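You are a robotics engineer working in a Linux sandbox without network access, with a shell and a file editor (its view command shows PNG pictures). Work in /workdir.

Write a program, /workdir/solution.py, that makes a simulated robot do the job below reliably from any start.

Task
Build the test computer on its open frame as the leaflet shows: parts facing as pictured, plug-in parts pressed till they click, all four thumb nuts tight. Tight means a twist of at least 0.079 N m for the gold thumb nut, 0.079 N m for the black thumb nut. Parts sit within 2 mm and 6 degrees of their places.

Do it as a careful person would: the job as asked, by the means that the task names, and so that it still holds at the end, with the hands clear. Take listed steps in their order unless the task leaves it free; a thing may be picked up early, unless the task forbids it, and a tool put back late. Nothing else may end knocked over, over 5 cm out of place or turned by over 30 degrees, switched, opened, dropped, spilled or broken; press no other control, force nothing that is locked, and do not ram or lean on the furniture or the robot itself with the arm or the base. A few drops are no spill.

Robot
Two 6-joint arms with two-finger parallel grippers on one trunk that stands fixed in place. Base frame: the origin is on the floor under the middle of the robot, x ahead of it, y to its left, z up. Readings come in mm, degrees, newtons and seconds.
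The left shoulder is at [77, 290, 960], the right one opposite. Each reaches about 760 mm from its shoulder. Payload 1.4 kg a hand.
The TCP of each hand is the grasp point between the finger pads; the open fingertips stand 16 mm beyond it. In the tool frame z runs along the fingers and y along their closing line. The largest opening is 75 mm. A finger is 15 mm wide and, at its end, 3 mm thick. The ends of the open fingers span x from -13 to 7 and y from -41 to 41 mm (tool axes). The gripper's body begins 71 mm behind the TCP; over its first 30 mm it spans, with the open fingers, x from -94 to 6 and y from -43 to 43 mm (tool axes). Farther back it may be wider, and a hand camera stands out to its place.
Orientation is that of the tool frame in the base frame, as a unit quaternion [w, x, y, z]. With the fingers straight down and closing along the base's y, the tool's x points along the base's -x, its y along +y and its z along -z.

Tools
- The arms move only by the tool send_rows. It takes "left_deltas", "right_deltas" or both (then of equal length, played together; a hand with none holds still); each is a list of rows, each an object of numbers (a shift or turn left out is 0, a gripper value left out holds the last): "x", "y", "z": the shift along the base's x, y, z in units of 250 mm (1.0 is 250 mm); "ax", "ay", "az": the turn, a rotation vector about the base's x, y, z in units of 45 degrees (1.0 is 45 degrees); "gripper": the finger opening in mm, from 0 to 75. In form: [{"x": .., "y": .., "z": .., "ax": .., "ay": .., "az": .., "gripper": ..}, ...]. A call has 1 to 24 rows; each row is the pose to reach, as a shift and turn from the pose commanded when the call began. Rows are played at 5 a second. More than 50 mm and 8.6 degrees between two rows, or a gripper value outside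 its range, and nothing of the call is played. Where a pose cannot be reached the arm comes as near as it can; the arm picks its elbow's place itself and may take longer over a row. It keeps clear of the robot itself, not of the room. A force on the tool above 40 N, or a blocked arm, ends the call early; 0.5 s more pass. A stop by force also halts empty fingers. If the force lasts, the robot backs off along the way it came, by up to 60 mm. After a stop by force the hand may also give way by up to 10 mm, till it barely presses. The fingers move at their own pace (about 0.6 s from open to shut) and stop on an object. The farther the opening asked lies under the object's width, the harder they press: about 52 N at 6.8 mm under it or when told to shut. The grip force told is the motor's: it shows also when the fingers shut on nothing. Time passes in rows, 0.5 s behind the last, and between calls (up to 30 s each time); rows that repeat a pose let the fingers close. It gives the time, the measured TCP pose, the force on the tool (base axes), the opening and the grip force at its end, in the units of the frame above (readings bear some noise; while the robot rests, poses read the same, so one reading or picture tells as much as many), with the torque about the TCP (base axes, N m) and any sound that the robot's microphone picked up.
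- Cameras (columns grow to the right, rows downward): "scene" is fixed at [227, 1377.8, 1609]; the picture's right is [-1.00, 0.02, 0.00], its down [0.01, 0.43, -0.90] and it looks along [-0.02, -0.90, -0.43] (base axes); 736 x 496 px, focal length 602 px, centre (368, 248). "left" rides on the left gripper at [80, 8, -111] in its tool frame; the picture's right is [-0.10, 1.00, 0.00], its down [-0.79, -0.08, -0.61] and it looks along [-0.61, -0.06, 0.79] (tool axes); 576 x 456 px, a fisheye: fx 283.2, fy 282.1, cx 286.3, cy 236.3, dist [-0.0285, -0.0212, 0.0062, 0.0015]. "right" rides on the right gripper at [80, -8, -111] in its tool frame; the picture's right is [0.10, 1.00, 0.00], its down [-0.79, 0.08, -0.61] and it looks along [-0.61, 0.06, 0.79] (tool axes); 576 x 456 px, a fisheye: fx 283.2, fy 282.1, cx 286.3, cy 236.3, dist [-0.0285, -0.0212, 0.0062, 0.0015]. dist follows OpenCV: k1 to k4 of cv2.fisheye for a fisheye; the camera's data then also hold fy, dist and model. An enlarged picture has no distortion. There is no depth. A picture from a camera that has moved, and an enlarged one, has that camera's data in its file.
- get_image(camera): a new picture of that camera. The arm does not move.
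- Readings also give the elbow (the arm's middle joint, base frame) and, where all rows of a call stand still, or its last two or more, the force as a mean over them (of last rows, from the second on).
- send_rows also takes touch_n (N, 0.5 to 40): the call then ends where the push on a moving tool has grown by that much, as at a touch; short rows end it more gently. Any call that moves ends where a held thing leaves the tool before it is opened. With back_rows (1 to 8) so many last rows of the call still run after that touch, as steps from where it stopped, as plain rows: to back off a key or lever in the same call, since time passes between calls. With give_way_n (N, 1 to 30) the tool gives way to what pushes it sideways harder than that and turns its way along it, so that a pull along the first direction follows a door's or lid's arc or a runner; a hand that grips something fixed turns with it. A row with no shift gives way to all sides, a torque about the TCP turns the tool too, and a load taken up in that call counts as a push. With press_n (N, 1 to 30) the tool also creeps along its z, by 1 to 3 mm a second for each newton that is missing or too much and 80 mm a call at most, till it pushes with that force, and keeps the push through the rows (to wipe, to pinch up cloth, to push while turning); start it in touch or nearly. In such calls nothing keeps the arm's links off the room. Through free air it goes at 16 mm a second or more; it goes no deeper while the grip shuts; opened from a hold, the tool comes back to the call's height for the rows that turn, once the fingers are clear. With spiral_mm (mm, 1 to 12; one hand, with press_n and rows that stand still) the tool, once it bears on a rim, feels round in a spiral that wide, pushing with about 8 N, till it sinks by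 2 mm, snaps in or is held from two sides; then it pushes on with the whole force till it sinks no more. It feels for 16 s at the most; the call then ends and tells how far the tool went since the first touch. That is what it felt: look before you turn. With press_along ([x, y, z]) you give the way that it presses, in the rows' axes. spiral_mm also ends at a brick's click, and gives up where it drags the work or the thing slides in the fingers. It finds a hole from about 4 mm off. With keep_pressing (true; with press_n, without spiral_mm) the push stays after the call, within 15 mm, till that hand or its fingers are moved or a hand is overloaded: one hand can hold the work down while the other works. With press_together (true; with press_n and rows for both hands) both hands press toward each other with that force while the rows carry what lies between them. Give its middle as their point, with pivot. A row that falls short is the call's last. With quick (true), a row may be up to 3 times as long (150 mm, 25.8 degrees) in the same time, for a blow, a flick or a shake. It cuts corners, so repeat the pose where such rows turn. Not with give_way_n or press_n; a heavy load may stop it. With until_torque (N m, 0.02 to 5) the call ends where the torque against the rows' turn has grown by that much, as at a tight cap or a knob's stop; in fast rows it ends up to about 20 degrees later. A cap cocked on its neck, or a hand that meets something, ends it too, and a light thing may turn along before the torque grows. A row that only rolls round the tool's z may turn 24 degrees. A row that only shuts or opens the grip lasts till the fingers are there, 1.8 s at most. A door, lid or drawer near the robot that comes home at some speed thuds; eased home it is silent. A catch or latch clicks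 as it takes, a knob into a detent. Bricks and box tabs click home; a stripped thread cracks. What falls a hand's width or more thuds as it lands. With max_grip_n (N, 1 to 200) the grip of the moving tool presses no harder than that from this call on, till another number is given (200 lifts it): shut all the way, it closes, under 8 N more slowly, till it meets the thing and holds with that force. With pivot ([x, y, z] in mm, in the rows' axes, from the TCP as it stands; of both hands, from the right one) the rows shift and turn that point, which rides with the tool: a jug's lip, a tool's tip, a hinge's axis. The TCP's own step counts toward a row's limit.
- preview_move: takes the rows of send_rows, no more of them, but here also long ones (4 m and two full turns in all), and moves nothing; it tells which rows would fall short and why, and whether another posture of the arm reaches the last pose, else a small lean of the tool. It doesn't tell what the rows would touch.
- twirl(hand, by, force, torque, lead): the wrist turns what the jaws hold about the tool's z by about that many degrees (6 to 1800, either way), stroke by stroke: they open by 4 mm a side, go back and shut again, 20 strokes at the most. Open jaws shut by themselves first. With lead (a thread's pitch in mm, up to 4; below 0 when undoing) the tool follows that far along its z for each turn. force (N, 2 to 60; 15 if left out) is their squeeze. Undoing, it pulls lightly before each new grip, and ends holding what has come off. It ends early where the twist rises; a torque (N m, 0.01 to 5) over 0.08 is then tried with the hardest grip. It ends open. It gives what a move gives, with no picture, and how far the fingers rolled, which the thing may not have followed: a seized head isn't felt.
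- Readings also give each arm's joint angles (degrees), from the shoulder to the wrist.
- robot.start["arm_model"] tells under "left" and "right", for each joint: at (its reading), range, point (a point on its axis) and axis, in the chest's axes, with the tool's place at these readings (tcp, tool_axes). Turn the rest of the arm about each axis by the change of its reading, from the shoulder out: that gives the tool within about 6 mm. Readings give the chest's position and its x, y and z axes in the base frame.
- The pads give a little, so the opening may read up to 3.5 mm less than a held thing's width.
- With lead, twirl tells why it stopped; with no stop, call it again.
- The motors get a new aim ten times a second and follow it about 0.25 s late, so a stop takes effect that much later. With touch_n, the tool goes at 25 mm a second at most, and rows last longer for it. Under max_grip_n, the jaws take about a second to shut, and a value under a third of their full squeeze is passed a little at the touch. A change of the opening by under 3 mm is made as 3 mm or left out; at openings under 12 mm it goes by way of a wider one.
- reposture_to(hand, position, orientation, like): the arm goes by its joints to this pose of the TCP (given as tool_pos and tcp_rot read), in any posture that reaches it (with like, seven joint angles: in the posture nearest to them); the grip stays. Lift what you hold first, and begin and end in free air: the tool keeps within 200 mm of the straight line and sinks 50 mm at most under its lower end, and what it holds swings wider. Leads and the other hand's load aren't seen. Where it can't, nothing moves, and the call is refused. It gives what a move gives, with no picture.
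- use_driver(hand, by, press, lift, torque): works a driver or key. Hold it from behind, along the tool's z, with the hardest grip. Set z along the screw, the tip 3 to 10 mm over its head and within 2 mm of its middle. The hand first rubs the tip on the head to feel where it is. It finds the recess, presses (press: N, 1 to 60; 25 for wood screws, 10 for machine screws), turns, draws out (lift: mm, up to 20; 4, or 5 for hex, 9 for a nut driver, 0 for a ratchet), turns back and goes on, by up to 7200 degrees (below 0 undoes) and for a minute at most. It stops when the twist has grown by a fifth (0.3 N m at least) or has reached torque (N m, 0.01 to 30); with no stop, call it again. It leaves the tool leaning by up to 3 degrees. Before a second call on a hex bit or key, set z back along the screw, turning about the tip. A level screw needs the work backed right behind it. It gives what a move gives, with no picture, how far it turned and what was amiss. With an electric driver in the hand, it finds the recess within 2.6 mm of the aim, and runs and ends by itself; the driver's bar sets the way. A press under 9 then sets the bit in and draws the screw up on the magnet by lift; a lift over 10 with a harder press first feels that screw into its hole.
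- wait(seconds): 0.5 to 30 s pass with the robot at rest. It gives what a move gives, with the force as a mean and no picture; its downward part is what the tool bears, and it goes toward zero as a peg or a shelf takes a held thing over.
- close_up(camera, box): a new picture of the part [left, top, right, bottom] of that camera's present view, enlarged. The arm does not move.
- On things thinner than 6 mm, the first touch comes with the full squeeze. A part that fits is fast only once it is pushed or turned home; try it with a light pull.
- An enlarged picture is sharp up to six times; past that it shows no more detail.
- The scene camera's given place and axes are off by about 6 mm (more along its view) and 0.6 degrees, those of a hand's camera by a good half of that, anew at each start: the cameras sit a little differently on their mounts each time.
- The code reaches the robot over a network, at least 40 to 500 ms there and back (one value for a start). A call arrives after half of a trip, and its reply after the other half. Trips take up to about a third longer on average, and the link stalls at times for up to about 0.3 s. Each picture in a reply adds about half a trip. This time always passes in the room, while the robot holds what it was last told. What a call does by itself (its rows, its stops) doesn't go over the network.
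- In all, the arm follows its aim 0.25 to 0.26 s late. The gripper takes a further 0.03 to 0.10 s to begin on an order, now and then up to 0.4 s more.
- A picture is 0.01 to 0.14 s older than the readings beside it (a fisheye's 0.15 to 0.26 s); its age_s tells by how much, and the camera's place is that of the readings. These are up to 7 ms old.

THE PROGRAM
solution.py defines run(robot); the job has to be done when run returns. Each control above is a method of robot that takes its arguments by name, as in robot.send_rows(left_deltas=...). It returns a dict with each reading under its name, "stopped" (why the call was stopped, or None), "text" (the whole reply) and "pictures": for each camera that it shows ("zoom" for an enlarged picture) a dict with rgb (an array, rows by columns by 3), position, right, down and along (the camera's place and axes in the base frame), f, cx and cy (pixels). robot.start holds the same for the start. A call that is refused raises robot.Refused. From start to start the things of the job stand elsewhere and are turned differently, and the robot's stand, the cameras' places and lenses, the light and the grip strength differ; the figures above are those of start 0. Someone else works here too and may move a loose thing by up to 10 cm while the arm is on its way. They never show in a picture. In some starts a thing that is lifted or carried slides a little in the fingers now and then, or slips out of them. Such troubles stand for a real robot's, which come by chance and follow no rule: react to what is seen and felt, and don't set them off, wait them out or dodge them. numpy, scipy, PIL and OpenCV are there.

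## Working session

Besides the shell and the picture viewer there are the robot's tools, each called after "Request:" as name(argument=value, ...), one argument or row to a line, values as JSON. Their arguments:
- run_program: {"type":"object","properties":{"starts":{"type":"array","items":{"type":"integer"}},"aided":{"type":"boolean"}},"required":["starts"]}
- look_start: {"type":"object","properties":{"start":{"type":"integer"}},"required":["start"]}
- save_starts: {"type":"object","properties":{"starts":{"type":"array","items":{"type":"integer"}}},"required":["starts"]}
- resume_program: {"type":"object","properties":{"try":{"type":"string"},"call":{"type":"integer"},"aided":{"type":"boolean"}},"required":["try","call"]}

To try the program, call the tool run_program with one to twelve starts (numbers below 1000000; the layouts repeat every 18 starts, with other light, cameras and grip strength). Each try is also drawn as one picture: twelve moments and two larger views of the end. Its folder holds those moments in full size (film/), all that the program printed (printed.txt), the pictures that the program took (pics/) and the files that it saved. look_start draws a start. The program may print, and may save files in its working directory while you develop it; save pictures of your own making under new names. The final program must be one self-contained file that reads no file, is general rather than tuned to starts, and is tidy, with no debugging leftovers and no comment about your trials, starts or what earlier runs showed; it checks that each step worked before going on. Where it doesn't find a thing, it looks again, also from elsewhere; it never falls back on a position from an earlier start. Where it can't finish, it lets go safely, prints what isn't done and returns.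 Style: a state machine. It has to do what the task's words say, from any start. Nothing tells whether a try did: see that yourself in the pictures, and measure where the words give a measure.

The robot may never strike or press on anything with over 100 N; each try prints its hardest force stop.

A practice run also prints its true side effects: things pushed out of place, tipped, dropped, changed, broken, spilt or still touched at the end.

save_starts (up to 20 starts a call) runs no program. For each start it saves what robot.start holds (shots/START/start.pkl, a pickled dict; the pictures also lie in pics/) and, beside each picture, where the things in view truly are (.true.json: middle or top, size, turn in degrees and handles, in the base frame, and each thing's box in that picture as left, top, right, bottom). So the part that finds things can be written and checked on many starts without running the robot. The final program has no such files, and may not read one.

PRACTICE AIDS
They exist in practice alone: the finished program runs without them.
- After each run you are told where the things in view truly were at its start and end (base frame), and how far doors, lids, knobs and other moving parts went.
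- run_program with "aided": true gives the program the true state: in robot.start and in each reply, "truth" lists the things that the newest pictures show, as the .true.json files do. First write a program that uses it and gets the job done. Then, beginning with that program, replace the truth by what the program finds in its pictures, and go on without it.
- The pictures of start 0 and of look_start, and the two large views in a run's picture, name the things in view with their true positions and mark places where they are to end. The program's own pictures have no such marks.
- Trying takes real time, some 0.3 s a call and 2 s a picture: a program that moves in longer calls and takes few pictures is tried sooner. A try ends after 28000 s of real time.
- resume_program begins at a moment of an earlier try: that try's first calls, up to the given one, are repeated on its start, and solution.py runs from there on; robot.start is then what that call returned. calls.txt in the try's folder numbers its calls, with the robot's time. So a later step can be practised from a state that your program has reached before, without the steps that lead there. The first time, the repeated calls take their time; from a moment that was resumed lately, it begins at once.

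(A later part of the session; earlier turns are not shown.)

```bash
cd /workdir && cat src/h_slide.py src/j_job.py
```

```text
# ------------------------------------------------- things that no grasp fits

class Chart:
    """The cheapest ways along which a thing can slide from where it lies."""

    STEP = 5

    def __init__(self, thing, relief, arms):
        hull = ConvexHull((apply(thing.pose, thing.shape.corners) - thing.middle)[:, :2])
        inner, outer = -hull.equations[:, 2].max(), np.linalg.norm(hull.points, axis=1).max()
        floor = max(relief.heights(thing.middle[:2] + 0.8 * hull.points[hull.vertices]).min() - BENCH_TOP, 0.0)
        tall, low, edge = (relief.spaces(*limits)[::self.STEP, ::self.STEP]
                           for limits in ((-np.inf, floor + 6.0), (-np.inf, floor + 2.0), (-1.0, np.inf)))
        self.points = np.moveaxis(np.indices(tall.shape), 0, -1) * self.STEP + Relief.CORNER
        reach = np.min([np.linalg.norm(self.points - arm.chain.base[:2], axis=-1) for arm in arms], axis=0)
        danger = sum(weight * np.maximum(need - space, 0) for weight, need, space in (
            (0.6, outer + 6, tall), (6.0, inner + 2, tall), (0.2, outer + 4, low), (3.0, inner + 2, low),
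            (0.5, 45, edge), (8.0, 18, edge), (0.03, reach, 520)))
        index, links = np.arange(tall.size).reshape(tall.shape), []
        for step in itertools.product(range(-2, 3), repeat=2):
            if math.gcd(*step) == 1:
                here, there = index[2:-2, 2:-2].ravel(), np.roll(index, step, (0, 1))[2:-2, 2:-2].ravel()
                worse = np.maximum(danger.flat[there] - danger.flat[here], 0)
                links.append((self.STEP * norm(step) * (1 + 0.05 * danger.flat[there]) + 4.0 * worse, here, there))
        weights, *ends = map(np.concatenate, zip(*links))
        graph = coo_matrix((weights, ends), (tall.size,) * 2)
        self.costs, self.before = dijkstra(graph, indices=self.cell(thing.middle), return_predecessors=True)

    def cell(self, point):
        cells = np.rint((point[..., :2] - Relief.CORNER) / self.STEP).astype(int)
        return np.ravel_multi_index(tuple(np.moveaxis(cells, -1, 0)), self.points.shape[:2], mode="clip")

    def legs(self, goal):
        """Ends of straight first legs of the way to a point."""
        cells = [self.cell(goal)]
        while self.before[cells[-1]] >= 0:
            cells.append(self.before[cells[-1]])
        way = np.vstack([self.points.reshape(-1, 2)[cells[:0:-1]], goal[:2]])
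        straight = [k for k in range(1, len(way)) if norm(way[k] - way[0]) < 130
                    and np.abs((way[:k] - way[0]) @ unit(way[k] - way[0])[::-1].dot(np.diag((1, -1)))).max() < 5.0]
        return [way[k] for k in sorted({math.ceil(share * max(straight, default=0)) for share in (1.0, 0.6, 0.3)})]


def tipping_path(flip):
    """Tool poses and forces that roll the flat fan up over a tray's edge, which is the y axis, with x into the tray."""
    contact, tools, forces = np.array([-80.0, 0.0, 11.0]), [], []
    for angle in range(0, 91, 10):
        axes = hand_axes(180, np.interp(angle, (0, 90), (-20, 0))) @ rz(flip)
        tools.append(pose(ry(angle) @ contact - axes @ rz(-flip) @ (2.8 if flip else 6.6, 0, TIP), axes))
        forces.append(-6.0 * unit(ry(angle) @ contact))
    return np.array(tools), np.array(forces)


class Coaxer:
    """Plans to slide a thing under the fingertips until it can be grasped, or, for the flat fan, tipped up."""

    def __init__(self, planner):
        self.planner, self.scene, self.arms = planner, planner.scene, planner.arms

    def plan(self, thing):
        if not self.scene.is_loose(thing):
            return None
        relief = self.planner.relief(thing)
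        chart = Chart(thing, relief, self.arms)
        if (thing.pose @ grasps_of(thing.kind).frames)[:, 2, 2].min() < -0.4:
            goal = self.handy_place(thing, relief, chart)
            return None if goal is None else self.stroke(thing, relief, chart, goal, 0.0)
        tipping = self.tipping(thing, relief, chart)
        if tipping is None:
            return None
        goal = apply(tipping.place, (-48, 0, 0))
        askew = wrap(heading(tipping.place) - math.degrees(math.atan2(thing.pose[1, 1], thing.pose[0, 1])), 90)
        depth, along, _ = apply(inverse(tipping.place), thing.middle)
        if -64 < depth < -36 and abs(along) < 9 and abs(askew) < 16:
            return tipping
        return self.stroke(thing, relief, chart, goal, askew)

    def handy_place(self, thing, relief, chart):
        """The point nearest along the chart where the thing is easy to grasp."""
        points, grasps = chart.points[::3, ::3].reshape(-1, 2), grasps_of(thing.kind)
        points = points[np.argsort(chart.costs[chart.cell(points)])][6:1500]
        for part in np.array_split(points, 30):
            places = np.array([shifted(thing.pose, np.r_[point - thing.middle[:2], 0]) for point in part])
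            costs = (self.planner.standing_costs(grasps, places, relief)[0] + grasps.costs).min((1, 2))
            if costs.min() < 8.0:
                return part[np.argmin(costs + chart.costs[chart.cell(part)] / 25)]

    def tipping(self, thing, relief, chart):
        """The move that tips the flat fan up at the best place along the trays' edges."""
        walls = []
        for tray, frame in trays():
            corners = apply(self.scene.bench.pose @ frame, tray.solids[0].corners[4:])
            for first, last in zip(corners, np.roll(corners, -1, 0)):
                along = unit(last - first)
                axes = np.c_[np.cross(UP, along), -along, UP]
                walls += [pose(first + along * length, axes) for length in np.arange(25, norm(last - first) - 25, 4)]
        walls = np.array(walls)
        lying, standing, near = (relief.heights(placed(walls, sheet(oblong(xs, (-half, half), 0), 2.0))).max(1) - BENCH_TOP
                                 for xs, half in (((-92, -3), 44), ((2, 17), 44), ((2, 25), 54)))
        middles = placed(walls, np.array([[-48.0, 0, 0]]))[:, 0]
        aside = np.abs(np.einsum("ki,ki->k", thing.middle - middles, walls[:, :3, 1]))
        extra = chart.costs[chart.cell(middles)] / 40 + 3.0 * (near > 5) + np.minimum(aside, 12) / 8
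        good = (lying < 1) & (standing < 5) & (relief.heights(middles) > BENCH_TOP - 1)
        walls, extra, moves = walls[good], extra[good], []
        for flip, opening in ((0, 40.0), (90, 0.0), (-90, 0.0)):
            tools = tipping_path(flip)[0][::3]
            path = Grasps([shifted(tools[0], (-25, 0, 0)), *tools], [opening] * 5, np.zeros(5))
            costs = self.planner.standing_costs(path, walls, relief)[0].max(2) + extra[:, None] + abs(flip) / 30
            if np.isfinite(costs).any():
                k, side = np.unravel_index(costs.argmin(), costs.shape)
                moves.append(Move("tip_up", self.arms[side], flip, 0.0, walls[k], opening, costs.min()))
        return min(moves, key=lambda move: move.cost, default=None)

    def touches(self, thing, way):
        """Ways to set the fingertips on a thing's top, in its own frame."""
        offsets = [-5.0 * way] if thing.shape.radius < 20 else [0 * way, *(26.0 * rz(angle)[:, 0] for angle in range(0, 360, 45))]
        tips, touches = oblong((-5.9, 6.6), (-2.8, 2.8), TIP), []
        hands = [(hand_axes(yaw, pitch) @ rz(roll), roll) for yaw, pitch, roll in itertools.product(
            range(-90, 91, 15), (0, 15, 30, 45, 55, 64), (0, 60, -60, 90, -90, 115, -115))]
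        for offset in offsets:
            above = thing.middle + offset + 150.0 * UP
            drop = cast([(thing.shape, thing.pose)], above, -UP[None])[0][0]
            for axes, roll in hands if np.isfinite(drop) else ():
                point, heights = above - drop * UP, tips @ axes[2]
                frame = inverse(thing.pose) @ pose(point - axes @ tips[heights < heights.min() + 0.3].mean(0), axes)
                paired = thing.name == "fan" and not offset.any() and not roll
                touches.append((frame, 54.0 * paired, 0.02 * norm(offset) + 0.05 * abs(np.cross(offset, way)[2])))
        return Grasps(*zip(*touches))

    def stroke(self, thing, relief, chart, goal, askew):
        """The best straight slide along the way to a goal, which with two fingertips also turns the thing."""
        whole, moves = self.planner.relief(), []
        for end in chart.legs(goal):
            shift = np.r_[end - thing.middle[:2], 0.0]
            touches = self.touches(thing, unit(shift))
            start = self.planner.standing_costs(touches, raised(thing.pose, 3.5)[None], whole)[0][0] + touches.costs
            for paired in (False, True):
                chosen = np.isfinite(start).any(0) & ((touches.widths > 0) == paired)
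                angle = paired * np.clip(askew, -15 - 0.5 * norm(shift), 15 + 0.5 * norm(shift))
                places = np.array([shifted(turned_about(thing.pose, thing.middle, rz(share * angle)), share * shift)
                                   for share in (0.25, 0.5, 0.75, 1.0)])
                some = touches.some(chosen)
                costs = start[:, chosen] + self.planner.standing_costs(some, places, relief)[0].max(0)
                if np.isfinite(costs).any():
                    side, k = np.unravel_index(costs.argmin(), costs.shape)
                    cost = costs.min() - 12.0 * math.log(norm(shift) + 5) - 0.2 * abs(angle) - paired
                    moves.append(Move("drag", self.arms[side], some.frames[k], 0.0, places[-1], some.widths[k], cost, shift))
        return min(moves, key=lambda move: move.cost, default=None)


# ------------------------------------------------------------------- the job

class Job:
    """The build as a state machine. Each state is a method that gives the name of the next one."""

    PATIENCE = 8

    def __init__(self, robot):
        self.robot, self.scene = robot, Scene(robot)
        self.skills = Skills(self.scene)
        self.planner, self.arms = self.skills.planner, self.scene.arms
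        self.steps = seats(self.scene.computer)
        self.goal = self.thing = self.move = self.hand = self.berth = self.failed = None
        self.pulls, self.lookouts, self.coaxings, self.start_afresh = 8, -1, 0, False
        self.state, self.troubles, self.searches, self.shunned = "survey", 0, 0, []

    def advance(self):
        try:
            self.state = getattr(self, self.state)()
        except (Trouble, self.robot.Refused) as trouble:
            print(f"Trouble in '{self.state}': {trouble}")
            self.troubles, self.failed = self.troubles + 1, self.state
            self.state = None if self.state == "finish" else "recover" if self.troubles < self.PATIENCE else "finish"

    def survey(self):
        for arm in self.arms:
            self.skills.park(arm)
        for arm, outlook in itertools.product(self.arms, OUTLOOKS):
            self.skills.look_from(arm, outlook, first=True)
        return "choose"

    def choose(self):
        """Takes up the next step of the leaflet, once the frame stands within easy reach."""
        if not self.steps:
            return "finish"
        self.goal = self.steps[0]
        if self.scene.computer.local is None or (self.searches < 3 and self.strays()):
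            return "search"
        if self.lookouts < 2 * len(NOOKS) - 1 and len(self.scene.placed()) < len(self.scene.things):
            return "search"
        if self.start_afresh and any(arm.load for arm in self.arms):
            self.goal = Aside(None)
            return self.decide([])
        self.start_afresh = False
        if self.pulls:
            return "arrange"
        things = [thing for thing in self.scene.named(self.goal.name) if thing.local is not None]
        return self.decide(things) if things else "search"

    def strays(self):
        """Where things were last that have since gone missing."""
        return [thing.last for thing in self.scene.things if thing.local is None and thing.last is not None]

    def decide(self, things):
        """Plans for the one of some things that is easiest to bring to the goal."""
        held = [arm.load for arm in self.arms if arm.load is not None]
        moves = [(self.planner.plan(thing, self.goal, self.shunned), thing) for thing in held or things]
        self.move, self.thing = min(moves, key=lambda entry: entry[0].cost if entry[0] else np.inf)
        trace("choose", self.thing.name, *((self.move.action, self.move.arm.side, self.move.cost, self.move.opening, (self.move.place @ self.move.grasp)[:3, 2], self.move.place[:3, 3]) if self.move else ()))
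        return self.move.action if self.move else "coax"

    def arrange(self):
        """Clears the way for the frame and plans the next pull at it."""
        computer = self.scene.computer
        self.berth = self.planner.berth() if self.berth is None else self.berth
        lane = self.planner.lane(self.berth, 22.0)
        things = [thing for thing in self.scene.placed() if thing is not computer and self.scene.is_loose(thing)
                  and lane.distance(apply(thing.pose, thing.shape.corners)).min() <= (-22.0 if thing.shape.radius > 40 else 0.0)]
        if gap(computer.pose, self.berth)[0] > 22.0 or any(arm.load for arm in self.arms):
            if things or any(arm.load for arm in self.arms):
                self.goal = Aside(Relief([(lane, pose()), *self.planner.reserved()]))
                return self.decide(things)
            self.move = self.planner.pull(self.berth)
            trace("pull", gap(computer.pose, self.berth), *((self.move.arm.side, self.move.shift, self.move.grasp[:3, 3]) if self.move else ()))
            if self.move is not None:
                self.pulls -= 1
                return "draw"
        self.pulls = 0
        return "choose"

    def draw(self):
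        self.skills.draw(self.move)
        return "choose"

    def search(self):
        """Looks round for what is missing: first where a thing was last, then from another place each time."""
        self.searches += 1
        if self.searches > 44:
            raise Trouble(f"no {self.goal.name} is to be seen")
        if self.strays() and self.searches % 12 in (1, 2):
            self.skills.look_over(self.strays()[0], (0, 50, -50)[self.searches % 3])
        else:
            self.lookouts += 1
            rounds, k = divmod(self.lookouts // 2, len(NOOKS + OUTLOOKS))
            (x, y, z), yaw, pitch = (NOOKS + OUTLOOKS)[k]
            self.skills.look_from(self.arms[self.lookouts % 2], ((x, y - 25 * (rounds % 3), z), yaw + 15 * (rounds % 3), pitch))
        return "choose"

    def coax(self):
        """Plans for a thing that no grasp fits."""
        self.coaxings += 1
        self.move = Coaxer(self.planner).plan(self.thing) if self.thing.hand is None and self.coaxings < 25 else None
        if self.move is None:
            raise Trouble(f"the {self.thing.name} cannot be got hold of")
        trace("coax", self.thing.name, self.move.action, self.move.arm.side, self.move.cost, self.move.opening, self.move.shift, self.move.place[:3, 3])
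        return self.move.action

    def drag(self):
        self.skills.drag(self.move, self.thing)
        return "choose"

    def tip_up(self):
        self.skills.tip_up(self.move, self.thing)
        return "choose"

    def pick(self):
        self.skills.pick(self.move, self.thing)
        return "choose"

    def put_down(self):
        self.skills.put_down(self.move)
        return "choose"

    def hand_over(self):
        self.skills.hand_over(self.move, self.thing)
        return "choose"

    def deliver(self):
        if isinstance(self.goal, Aside):
            return "put_down"
        self.goal.local, self.hand = inverse(self.scene.computer.pose) @ self.move.place, self.move.arm
        (self.skills.fasten if self.goal.screwed else self.skills.fit)(self.move, self.goal)
        return "check"

    def check(self):
        across, height = self.skills.inspect(self.hand, self.thing, self.goal)
        if not self.goal.clicked and across < 2.5 and height < self.goal.rim and self.goal.presses:
            return "press"
        if across > 2.0 or height > 2.0:
            raise Trouble(f"the {self.thing.name} does not sit right")
        self.skills.join(self.thing, self.goal)
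        self.steps.pop(0)
        self.troubles, self.searches, self.coaxings, self.shunned = 0, 0, 0, []
        return "choose"

    def press(self):
        self.goal.presses -= 1
        self.hand = self.skills.press(self.thing, self.goal)
        return "check"

    def recover(self):
        """Gets the hands clear and has the next try go another way."""
        if self.move is not None and self.failed in ("pick", "hand_over", "draw"):
            self.shunned.append((self.move.arm, self.move.grasp))
        for arm in self.arms:
            self.skills.get_clear(arm)
        self.start_afresh = self.troubles % 2 == 0
        return "choose"

    def finish(self):
        for step in self.steps:
            print(f"Not done: the {step.name}")
        for arm in self.arms:
            self.skills.park(arm)


def run(robot):
    job = Job(robot)
    while job.state is not None:
        job.advance()
```

```bash
cd /workdir && sed -n 1,290p src/i_skills.py
```

```text
# ---------------------------------------------------------------------- goals

class Seat:
    """Where a part belongs. rim: how far above it the part meets its socket. early: how far above it to let go."""

    good_enough = 10.0

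    def __init__(self, computer, name, local, rim, forces=(5,), early=0.0):
        self.computer, self.name, self.local, self.rim, self.forces, self.early = computer, name, local, rim, forces, early
        self.screwed, self.clicked, self.presses = "nut" in name, len(forces) == 1, 2

    def poses(self, kind):
        count = 24 if kind.repeats > 4 else kind.repeats
        return np.array([self.computer.pose @ self.local @ pose(axes=rz(360 * k / count)) for k in range(count)])

    def options(self, planner, thing, grasps):
        """The poses that count as seated, with the cost and finger room for each arm and grasp."""
        places = self.poses(thing.kind)
        released = np.array([raised(place, 3.5 if self.screwed else self.early) for place in places])
        relief = planner.relief(thing, extra=[(thing.shape, released[0])])
        costs, rooms = planner.standing_costs(grasps, released, relief, 3.0, 2.0)
        if self.screwed:
            costs = np.max([np.roll(costs, steps, axis=0) for steps in range(7)], axis=0)
        return places, costs, rooms


class Aside:
    """Any free place on the bench outside a banned region."""

    good_enough = 40.0

    def __init__(self, banned):
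        self.banned = banned

    def options(self, planner, thing, grasps):
        relief = planner.relief(thing)
        places = planner.bench_places(thing.kind, relief, thing.kind.rests, self.banned)
        costs, rooms = planner.standing_costs(grasps, places, relief)
        return places, costs + 6.0 * (places[:, 2, 2] < 0.9)[:, None, None], rooms


def seats(computer):
    """The leaflet's steps in their order."""
    def on_board(x, y, z):
        return pose(np.add(BOARD_ON_FRAME, (x, y, z)))

    x, y = CPU_AT
    firm = (6, 12, 18, 23, 27)
    steps = [("mainboard", on_board(0, 0, 0), 9.3),
             *(("gold nut", on_board(-HOLE_SPREAD, side * HOLE_SPREAD, 0), 7.7, (), 8.5) for side in (1, -1)),
             ("processor", on_board(x, y, 3.8), 2.0),
             ("contact frame", on_board(x, y, 5.9), 13.7),
             ("heat sink", on_board(-13, 53, 1), 3.8, firm),
             *(("black nut", on_board(x, y + side * STUD_SPREAD, 12.9), 6.7, (), 6.5) for side in (1, -1)),
             ("power module", on_board(-4, -76, 1), 9.9, firm),
             *(("memory", on_board(slot, 0, 1), 5.9, firm) for slot in (-44, -63)),
             ("cooler", on_board(x, y, 7.6), 5.3, firm),
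             ("fan", on_board(x + CRADLE_AT[0], y, 7.6 + CRADLE_AT[2] + 40), 18.0, (), 10.0),
             ("button", pose((-62, -99, PLATE_TOP)), 5.2, firm),
             ("drive", pose((35, -101, PLATE_TOP + 1)), 21.0, firm),
             ("card", on_board(16, 76, 1), 9.3, firm)]
    return [Seat(computer, *step) for step in steps]


# --------------------------------------------------------------------- skills

SLIDING, SLIPPED = variances((0.2, 0.05, 0.2, 0.1, 0.5, 0.1)), variances((5.0, 0.7, 5.0, 2.0, 14.0, 2.0))
STANDING, NUDGED = variances((0.1, 0.1, 0.02, 0.02, 0.02, 0.05)), variances((6.0, 6.0, 0.2, 0.1, 0.1, 3.0))
TOPPLED = variances((3.0, 3.0, 3.0, 6.0, 6.0, 5.0))
OUTLOOKS = (((400, 430, 1000), 10, 5), ((400, 150, 1000), -20, 5), ((500, 130, 990), -25, 20), ((520, 380, 990), -15, 20))
NOOKS = (((370, 300, 950), 0, -12), ((600, 220, 935), -10, 30), ((370, 150, 945), -45, -8), ((570, 70, 935), -30, 30),
         ((400, 400, 945), 45, 0), ((600, 400, 935), 10, 30))


def settled(kind, frame, floor):
    """The resting pose nearest to a pose."""
    best = None
    for rest, k in itertools.product(kind.rests, range(kind.repeats)):
        rest = rest @ pose(axes=rz(360 * k / kind.repeats))
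        swing = frame[:3, :3] @ rest[:3, :3].T
        if best is None or swing[2, 2] > best[0]:
            best = swing[2, 2], pose(axes=rz(heading(swing))) @ rest
    return shifted(best[1], np.r_[(apply(frame, kind.centre) - apply(best[1], kind.centre))[:2], floor])


class Skills:
    """What the hands can do, each with a check that it worked."""

    def __init__(self, scene):
        self.scene, self.planner, self.arms = scene, Planner(scene), scene.arms

    # ---- moving and looking

    def travel(self, arm, q):
        if self.scene.bench.local is None or not arm.oriented:
            arm.follow([q])
        else:
            arm.follow(self.planner.way(arm, q), 40.0 if arm.load is None else 30.0)

    def go(self, arm, tool):
        self.travel(arm, within_range(arm.calibration.exact(tool)))

    def park(self, arm):
        if np.abs(arm.goal - arm.resting).max() > 1.0:
            self.travel(arm, arm.resting)

    def make_way(self, arm):
        """Sends the other arm out of the way."""
        self.park(self.arms[arm is self.arms[0]])

    def look_from(self, arm, outlook, first=False):
        (x, y, z), yaw, pitch = outlook
        mirror = arm.chain.mirror
        self.make_way(arm)
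        self.travel(arm, arm.chain.joints(pose((x, y * mirror, z), hand_axes(yaw * mirror, pitch))))
        if arm.load is None and arm.opening < 70:
            arm.grip(75)
        if not arm.oriented:
            self.scene.calibrate(arm)
        if first:
            self.scene.orient(arm)
        if arm.oriented:
            self.scene.scan(arm)

    def look_over(self, point, swing=0.0):
        """Scans the surroundings of a point with the nearer hand."""
        arm = min(self.arms, key=lambda arm: norm((point - arm.chain.base)[:2]))
        way = (point - arm.chain.base) * (1, 1, 0)
        x, y, _ = arm.chain.base + unit(way) * np.clip(norm(way), 330, 500)
        yaw, pitch = math.degrees(math.atan2(way[1], way[0])) + swing, np.interp(norm(way), (420, 600), (5, 22))
        self.look_from(arm, ((max(x, 330), y * arm.chain.mirror, BENCH_TOP + 195), yaw * arm.chain.mirror, pitch))

    def get_clear(self, arm):
        """Brings a hand up out of whatever it was at, and finds out whether it still holds its load."""
        if arm.load is not None:
            arm.grip(0)
            if arm.opening < arm.load.width - 4.5:
                self.lose(arm)
        if arm.load is None and 3 < arm.opening < 70:
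            arm.grip(arm.opening + 5)
        if arm.tool[2, 3] < BENCH_TOP + 185:
            self.withdraw(arm, 45.0)

    # ---- taking and leaving

    def pick(self, move, thing):
        """Takes a thing from above, unless it turns out to lie otherwise than planned."""
        arm = move.arm
        self.make_way(arm)
        if arm.opening < 70:
            arm.grip(75)
        self.go(arm, raised(thing.pose @ move.grasp, self.headroom(thing, move.grasp)))
        if not self.find_again(arm, thing):
            return
        grasp = Grasps([move.grasp], [move.width], [0.0])
        costs, rooms = self.planner.standing_costs(grasp, thing.pose[None], self.planner.relief())
        if not np.isfinite(costs[0, self.arms.index(arm), 0]):
            return
        arm.grip(move.width + 2 * Relief.GAPS[rooms[0, 0]])
        arm.slide(raised(thing.pose @ move.grasp, 12.0))
        self.close_on(arm, thing, move.grasp, move.width, 10.0 * UP)
        arm.slide(raised(arm.tool, 35.0), 8.0)
        self.check_hold(arm)

    def headroom(self, thing, grasp):
        """How far to raise a grasp so that the fingers are over the thing."""
        tips = apply(thing.pose @ grasp, (0, 0, TIP))
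        return max(apply(thing.pose, thing.shape.corners)[:, 2].max() - tips[2] + 18.0, 35.0)

    def close_on(self, arm, thing, grasp, width, back):
        """Brings the open fingers round a thing and takes it."""
        self.pinch(arm, thing, grasp, width, back)
        held = inverse(thing.pose) @ arm.tool
        square = turn(np.degrees(np.cross(held[:3, 1], grasp[:3, 1]))) if thing.kind.repeats <= 4 else np.eye(3)
        held = pose(held[:3, 3] + grasp[:3, 1] * ((grasp[:3, 3] - held[:3, 3]) @ grasp[:3, 1]), square @ held[:3, :3])
        thing.put(inverse(held), variances((1.6, 0.5, 1.4, 1.2, 3.0, 1.2)), arm)
        arm.load, thing.width = thing, width

    def pinch(self, arm, thing, grasp, width, back):
        depth = min(1.0, 0.06 * np.ptp(thing.shape.corners, axis=0).min() + 0.3)
        for attempt in range(7):
            arm.approach(thing.pose @ grasp, back)
            if attempt == 0 and not self.scene.look_at(arm, thing):
                raise Trouble(f"the {thing.name} is not between the fingers")
            miss = (inverse(thing.pose @ grasp) @ arm.tool)[:3, 3]
            trace("close_on miss", miss)
            if np.all(np.abs(miss) < np.array([1.5, 1.5, depth]) * (1 + 0.15 * attempt)):
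                break
        arm.grip(0)
        trace("gripped", arm.opening, width)
        if not -4.0 < arm.opening - width < 2.5:
            arm.grip(width + 12)
            raise Trouble(f"the fingers shut to {arm.opening:.0f} mm on the {thing.name}")

    def check_hold(self, arm):
        thing = arm.load
        if arm.opening < thing.width - 4.5:
            raise Trouble(f"the {thing.name} slipped out of the fingers")

    def lose(self, arm):
        arm.load.forget()
        arm.load = None

    def let_go(self, arm, opening, spread=(1.0, 1.0, 1.0, 1.5, 1.5, 2.0)):
        thing, place = arm.load, arm.load.pose
        arm.grip(opening)
        thing.put(place, variances(spread))
        arm.load = None

    def put_down(self, move):
        arm, thing = move.arm, move.arm.load
        self.make_way(arm)
        self.go(arm, raised(move.place, 22.0) @ inverse(thing.local))
        self.check_hold(arm)
        self.scene.belief.loosen(thing, SLIDING)
        self.scene.look_at(arm, thing, 0.4)
        arm.approach(raised(move.place, 4.0) @ inverse(thing.local), 10.0 * UP)
        arm.slide(raised(move.place, -2.5) @ inverse(thing.local), 2.5)
        self.ease(arm)
        self.let_go(arm, move.opening)
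        thing.local = settled(thing.kind, thing.local, apply(move.place, thing.shape.corners)[:, 2].min())
        self.withdraw(arm, self.headroom(thing, inverse(thing.pose) @ arm.tool))

    def hand_over(self, move, thing):
        giver, taker, scene = thing.hand, move.arm, self.scene
        self.make_way(giver)
        self.go(giver, move.place @ inverse(thing.local))
        self.check_hold(giver)
        scene.belief.loosen(thing, SLIDING)
        scene.look_at(giver, thing, 0.4)
        taker.grip(move.opening)
        self.go(taker, thing.pose @ move.grasp @ pose((0, 0, -55)))
        if not scene.look_at(taker, thing, 0.4):
            raise Trouble(f"the {taker.side} hand does not see the {thing.name} in the other one")
        taker.slide(thing.pose @ move.grasp @ pose((0, 0, -12)))
        width = thing.width
        self.close_on(taker, thing, move.grasp, move.width, -10.0 * taker.tool[:3, 2])
        giver.load = None
        taker.slide(taker.tool)
        giver.grip(width + 14)
        giver.slide(giver.tool @ pose((0, 0, -55)), 10.0)
        self.park(giver)
        self.check_hold(taker)

    def draw(self, move):
        """Draws the frame along by one of its studs."""
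        arm, scene, frame = move.arm, self.scene, self.scene.computer
        self.make_way(arm)
        self.go(arm, raised(frame.pose @ move.grasp, 35.0))
        if not scene.look_at(arm, frame):
            frame.forget()
            raise Trouble("the frame is not where it was")
        arm.grip(move.opening)
        arm.slide(raised(frame.pose @ move.grasp, 12.0))
        self.pinch(arm, frame, move.grasp, move.width, 10.0 * UP)
        start, tips = arm.tool, (0, 0, TIP - 4)
        arm.haul(arm.line(start, shifted(start, move.shift)), 15.0 * unit(move.shift), tips)
        trace("drawn", move.shift, apply(arm.tool, tips) - apply(start, tips), gap(start, arm.tool), arm.force, arm.opening)
        arm.push(arm.tool, np.zeros(3), tips)
        shift = (apply(arm.tool, tips) - apply(start, tips)) * (1, 1, 0)
        stud = min(STUDS, key=lambda stud: norm(move.grasp[:2, 3] - stud))
        frame.put(self.planner.towed(frame.pose, stud, shift)[-1], variances((6, 6, 0.2, 0.1, 0.1, 5)))
        arm.grip(move.opening)
        self.withdraw(arm, 60.0)
        arm.grip(75)
        if not scene.measure(arm, scene.picture(arm), frame):
            frame.forget()

    def drag(self, move, thing):
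        """Slides a thing along under the fingertips."""
        arm, tips, force = move.arm, np.array([0.0, 0.0, TIP]), 4.0 if thing.shape.radius < 20 else 6.0
        self.make_way(arm)
        arm.grip(move.opening)
        self.go(arm, raised(thing.pose @ move.grasp, 30.0))
        if not self.find_again(arm, thing):
            return
        self.settle(arm, lambda: raised(thing.pose @ move.grasp, 4.0), 10.0 * UP)
        arm.slide(raised(thing.pose @ move.grasp, -1.0), 2.5)
        arm.push(arm.tool, -force * UP, tips)
        start, end = arm.tool, move.place @ move.grasp
        end[2, 3] = start[2, 3]
        arm.haul(arm.line(start, end), force * (0.45 * unit(move.shift) - UP), tips)
        trace("dragged", move.shift, apply(arm.tool, tips) - apply(start, tips), arm.force)
        arm.push(arm.tool, np.zeros(3), tips)
        self.withdraw(arm, 45.0)
        thing.put(move.place, variances((8, 8, 1.0, 1.5, 1.5, 10)))
        if not self.scene.look_at(arm, thing, 0.5):
            thing.forget()
```

```bash
cd /workdir && sed -n 290,560p src/i_skills.py
```

```text
            thing.forget()

    def tip_up(self, move, thing):
        """Pushes the flat fan against a tray's edge and rolls it up on end over that edge."""
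        arm, wall, tips = move.arm, move.place, np.array([0.0, 0.0, TIP])
        tools, forces = tipping_path(move.grasp)
        self.make_way(arm)
        arm.grip(move.opening)
        self.go(arm, raised(wall @ shifted(tools[0], (-22, 0, 0)), 40.0))
        if not self.find_again(arm, thing):
            return
        outermost = apply(inverse(wall) @ thing.pose, thing.shape.corners)[:, 0].min()
        arm.approach(wall @ shifted(tools[0], (outermost + 76.0, 0, 0)), 25.0 * UP)
        tools, forces = wall @ tools, forces @ wall[:3, :3].T
        arm.haul(arm.line(arm.tool, tools[0]), 0.5 * forces[0], tips)
        arm.push(tools[0], forces[0], tips)
        trace("against", (inverse(tools[0]) @ arm.tool)[:3, 3], arm.force)
        arm.haul([arm.calibration.exact(tool) for tool in tools], forces, tips)
        trace("tipped", (inverse(tools[-1]) @ arm.tool)[:3, 3], arm.force)
        arm.push(arm.tool, np.zeros(3), tips)
        self.withdraw(arm, 45.0)
        arm.grip(75)
        thing.put(wall @ pose((8.5, 0, 40), rz(0 if thing.pose[2, 0] > 0 else 180)), variances((3, 5, 2, 3, 5, 4), wall[:3, :3]))
        if not self.scene.look_at(arm, thing, 0.5):
            thing.forget()

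    def find_again(self, arm, thing):
        """Whether a thing on the bench still lies much as it did."""
        before = thing.pose
        self.scene.belief.loosen(thing, variances((1.0, 1.0, 0.1, 0.2, 0.2, 2.0)))
        if not self.scene.look_at(arm, thing):
            thing.forget()
        return thing.local is not None and gap(before, thing.pose)[0] < 15

    def ease(self, arm):
        arm.push(arm.tool, -2.0 * UP, apply(arm.load.local, arm.load.shape.middle), 3)

    def withdraw(self, arm, height=40.0):
        arm.slide(raised(arm.tool, height), 8.0)

    # ---- fitting

    def place(self, seat):
        return self.scene.computer.pose @ seat.local

    def miss(self, thing, seat):
        """The largest sideways error at the lower corners of a part, and their least and greatest height."""
        feet = thing.shape.corners[thing.shape.corners[:, 2] < thing.shape.low[2] + 0.5]
        if thing.kind.repeats > 4:
            feet = feet.mean(0, keepdims=True)
        errors = apply(inverse(self.place(seat)) @ thing.pose, feet) - feet
        return errors[np.hypot(errors[:, 0], errors[:, 1]).argmax(), :2], np.array([errors[:, 2].min(), errors[:, 2].max()])

    def sight_in(self, arm, thing, seat):
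        """Measures a part and the computer in one picture."""
        scene = self.scene
        points = apply(thing.pose, thing.shape.corners)
        points = np.vstack([points[points[:, 2] < points[:, 2].min() + 70], self.place(seat)[:3, 3]])
        view = scene.zoom(arm, points, 22.0) if thing.shape.radius < 100 else scene.picture(arm)
        if not self.follow(arm, view, scene.computer, STANDING, NUDGED):
            raise Trouble("the computer is not where it was")
        if not self.follow(arm, view, thing, *((SLIDING, SLIPPED) if thing.hand else (STANDING, TOPPLED))):
            raise Trouble(f"the {thing.name} is not seen where it should be")

    def follow(self, arm, view, thing, *changes):
        """Measures a thing that may have moved a little or, failing that, a good deal."""
        for change in changes:
            self.scene.belief.loosen(thing, change)
            if self.scene.measure(arm, view, thing, 0.34 if thing.hand and thing.shape.radius < 20 else 0.42):
                return True
        return False

    def hover(self, arm, thing, seat):
        """Brings a held part just over its socket."""
        for attempt in range(4):
            arm.approach(raised(self.place(seat), seat.rim + 2.5) @ inverse(thing.local), 10.0 * UP)
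            if attempt == 0:
                self.check_hold(arm)
                self.sight_in(arm, thing, seat)
            across, heights = self.miss(thing, seat)
            trace("hover", across, heights.min(), heights.max(), arm.goal - arm.posture.q)
            if norm(across) < 1.0 + 0.2 * attempt:
                return

    def lower(self, arm, thing, seat, height):
        """Aims a held part at a height over its place."""
        arm.slide(raised(self.place(seat), height) @ inverse(thing.local), 2.5)
        trace("lower", *self.miss(thing, seat), arm.force, arm.heard)

    def bear_down(self, arm, thing, seat, force):
        """Presses a held part straight down where it stands."""
        arm.push(arm.tool, -force * UP, apply(thing.local, (0, 0, thing.shape.low[2])))
        trace("bear", force, *self.miss(thing, seat), arm.force, arm.heard)

    def inside(self, thing, seat):
        across, heights = self.miss(thing, seat)
        if seat.rim < 3.0:
            return norm(across) < 1.2 and heights.max() < seat.rim + 0.3
        return norm(across) < 2.2 and heights.max() < seat.rim - min(2.2, 0.4 * seat.rim)

    def carry_to(self, arm, thing, seat):
        self.make_way(arm)
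        self.go(arm, raised(self.place(seat), seat.rim + 16.0) @ inverse(thing.local))
        self.check_hold(arm)
        self.sight_in(arm, thing, seat)

    def insert(self, arm, thing, seat):
        """Gets a held part into its socket, feeling round for it if it lands on the rim."""
        for radius in (1.5, 2.0, 2.0, 2.5, 3.0):
            self.hover(arm, thing, seat)
            self.lower(arm, thing, seat, seat.rim - 3.0)
            if not self.inside(thing, seat):
                self.bear_down(arm, thing, seat, 4.0)
            if not self.inside(thing, seat):
                foot = apply(thing.local, (0, 0, thing.shape.low[2]))
                arm.stir(raised(self.place(seat), seat.rim - 1.0) @ inverse(thing.local), radius, 4.0, foot)
                trace("stir", *self.miss(thing, seat), arm.force, arm.heard)
            if self.inside(thing, seat):
                return
        raise Trouble(f"the {thing.name} does not go into its place")

    def press_home(self, arm, thing, seat):
        """Presses a held part ever harder until it clicks."""
        for force in seat.forces:
            if not arm.clicks:
                self.bear_down(arm, thing, seat, force)

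    def fit(self, move, seat):
        """Sets a held part into its place and lets go of it."""
        arm, thing = move.arm, move.arm.load
        self.carry_to(arm, thing, seat)
        arm.clicks = 0
        self.insert(arm, thing, seat)
        self.lower(arm, thing, seat, seat.early - 1.5)
        self.press_home(arm, thing, seat)
        seat.clicked |= arm.clicks > 0
        self.ease(arm)
        self.let_go(arm, move.opening)
        self.withdraw(arm, self.headroom(thing, inverse(thing.pose) @ arm.tool))

    def press(self, thing, seat):
        """Presses a part that stands in its socket with the fingertips until it clicks."""
        arm, grasp, opening = self.planner.prod(thing)
        self.make_way(arm)
        self.go(arm, raised(thing.pose @ grasp, 25.0))
        self.sight_in(arm, thing, seat)
        arm.grip(opening)
        self.settle(arm, lambda: raised(thing.pose @ grasp, 3.0), 8.0 * UP)
        arm.clicks, tips = 0, np.array([0.0, 0.0, TIP])
        arm.slide(raised(thing.pose @ grasp, -1.0), 2.5)
        for force in (6, 14, 21, 27, 32, 35):
            if not arm.clicks:
                arm.push(arm.tool, -force * UP, tips)
                trace("press", force, (inverse(self.place(seat)) @ arm.tool @ inverse(grasp))[:3, 3], arm.force, arm.heard)
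        seat.clicked |= arm.clicks > 0
        arm.push(arm.tool, np.zeros(3), tips, 3)
        self.withdraw(arm, 25.0)
        self.scene.belief.loosen(thing, variances((0.5, 0.5, 2.0, 1.0, 1.0, 0.5)))
        return arm

    def settle(self, arm, target, back):
        """Comes to a pose again and again until the hand is close to it."""
        for attempt in range(4):
            arm.approach(target(), back)
            if norm((arm.tool - target())[:2, 3]) < 1.2 + 0.3 * attempt:
                return

    # ---- thumb nuts

    def orbit(self, arm, tool, middle, relief):
        """How far a hand can go round a vertical axis from a pose: clockwise (below zero) and the other way."""
        angles = np.arange(-240, 241, 10)
        tools = np.array([turned_about(tool, middle, rz(angle)) for angle in angles])
        q = arm.calibration.roughly(tools)
        free = (leeway(q) > 5) & np.isfinite(self.planner.reach_costs(arm, tools)) & (q[:, 2] > 38)
        free &= (relief.room(tools, np.full(len(tools), 15.0)) >= 0) & (np.abs(q[:, 5] - q[24, 5]) < np.abs(angles) + 60)
        return angles[(angles < 0) & ~free].max(initial=-250) + 10, angles[(angles > 0) & ~free].min(initial=250) - 10

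    def start_nut(self, arm, thing, seat):
        """Gets a held nut onto its stud and turns it until it holds against a light pull."""
        for _ in range(3):
            self.insert(arm, thing, seat)
            start, middle = arm.tool, thing.pose[:3, 3]
            angle = max(self.orbit(arm, raised(start, 6.0), middle, self.planner.relief())[0], -120)
            arm.spin(start, angle, 7.0, -4.0 * UP, middle)
            low = self.miss(thing, seat)[1].max()
            arm.push(arm.tool, 6.0 * UP, np.zeros(3))
            high = self.miss(thing, seat)[1].max()
            trace("start nut", angle, low, high, arm.force)
            if high < low + 1.8 and low < seat.rim - 2.0:
                self.ease(arm)
                return
            self.withdraw(arm, 12.0)
            arm.spin(arm.tool, -angle, 12.0)
        raise Trouble(f"the {thing.name} does not catch its thread")

    def strokes(self, arm, thing, seat):
        """The hand pose at the end of the longest handy stroke round a nut's place, and that stroke's angle."""
        middle, relief, best = self.place(seat)[:3, 3], self.planner.relief(thing), None
        way = middle - arm.chain.base
        for pitch in (0, 10, 20, 30, 40):
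            axes = hand_axes(math.degrees(math.atan2(way[1], way[0])), pitch)
            tool = pose(middle + UP * (seat.early + 3.0 + 0.06 * pitch) - axes[:, 2] * (TIP - 3.0), axes)
            first, last = self.orbit(arm, tool, middle, relief)
            if best is None or last - first - 1.5 * pitch > best[0]:
                best = last - first - 1.5 * pitch, turned_about(tool, middle, rz(first)), last - first
        if best[2] < 40:
            raise Trouble(f"the {arm.side} hand cannot go round the {thing.name}")
        return best[1:]

    def run_down(self, arm, thing, seat):
        """Turns a started nut stroke by stroke until the wrist feels it tight."""
        middle = self.place(seat)[:3, 3]
        end, angle = self.strokes(arm, thing, seat)
        trace("strokes", end[2, 2], angle)
        self.turn_to(arm, end, middle)
        hard = 0
        for _ in range(math.ceil(3400 / angle)):
            arm.spin(end, angle, 22.0, middle=middle, opening=21.0)
            arm.spin(turned_about(end, middle, rz(angle)), -angle, 18.0, middle=middle, opening=0.0)
            lag, torque = arm.chain.mirror * (arm.posture.q[5] - arm.aim[5]), -arm.moment @ arm.tool[:3, 2]
            trace("stroke", lag, torque, arm.opening, (arm.tool - end)[:3, 3], arm.heard)
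            if arm.opening < 10.0:
                raise Trouble(f"the {thing.name} has left its stud")
            hard = hard + 1 if lag > 1.15 or lag > 0.8 and torque > 0.1 else 0
            if hard == 2:
                return
        raise Trouble(f"the {thing.name} does not get tight")

    def turn_to(self, arm, tool, middle):
        """Takes open fingers that stand round a nut to another such pose."""
        self.withdraw(arm, 18.0)
        arm.follow([arm.calibration.exact(raised(tool, 18.0))])
        arm.approach(raised(tool, 9.0), 9.0 * UP)
        arm.slide(tool, 3.0)

    def fasten(self, move, seat):
        arm, thing = move.arm, move.arm.load
        self.carry_to(arm, thing, seat)
        self.start_nut(arm, thing, seat)
        self.let_go(arm, 21.0)
        self.run_down(arm, thing, seat)
        arm.grip(21.0)
        thing.put(self.place(seat), variances((0.3, 0.3, 1.5, 0.5, 0.5, 1.0)))
        seat.clicked = True
        self.withdraw(arm, 25.0)

    def inspect(self, arm, thing, seat):
        """Looks at a part that has been let go of. Gives its sideways error and its height over its place."""
        arm.grip(75)
        self.sight_in(arm, thing, seat)
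        across, heights = self.miss(thing, seat)
        trace("inspect", across, heights.min(), heights.max())
        return norm(across), heights.max()

    def join(self, thing, seat):
        """Makes a fitted part one with the computer."""
        computer = self.scene.computer
        computer.shape = joined([(computer.shape, pose()), (thing.shape, seat.local)])
        computer.kind = Kind(computer.shape, GREEN, 0.0, rests=[pose()])
        self.scene.things.remove(thing)
        thing.local = None
```

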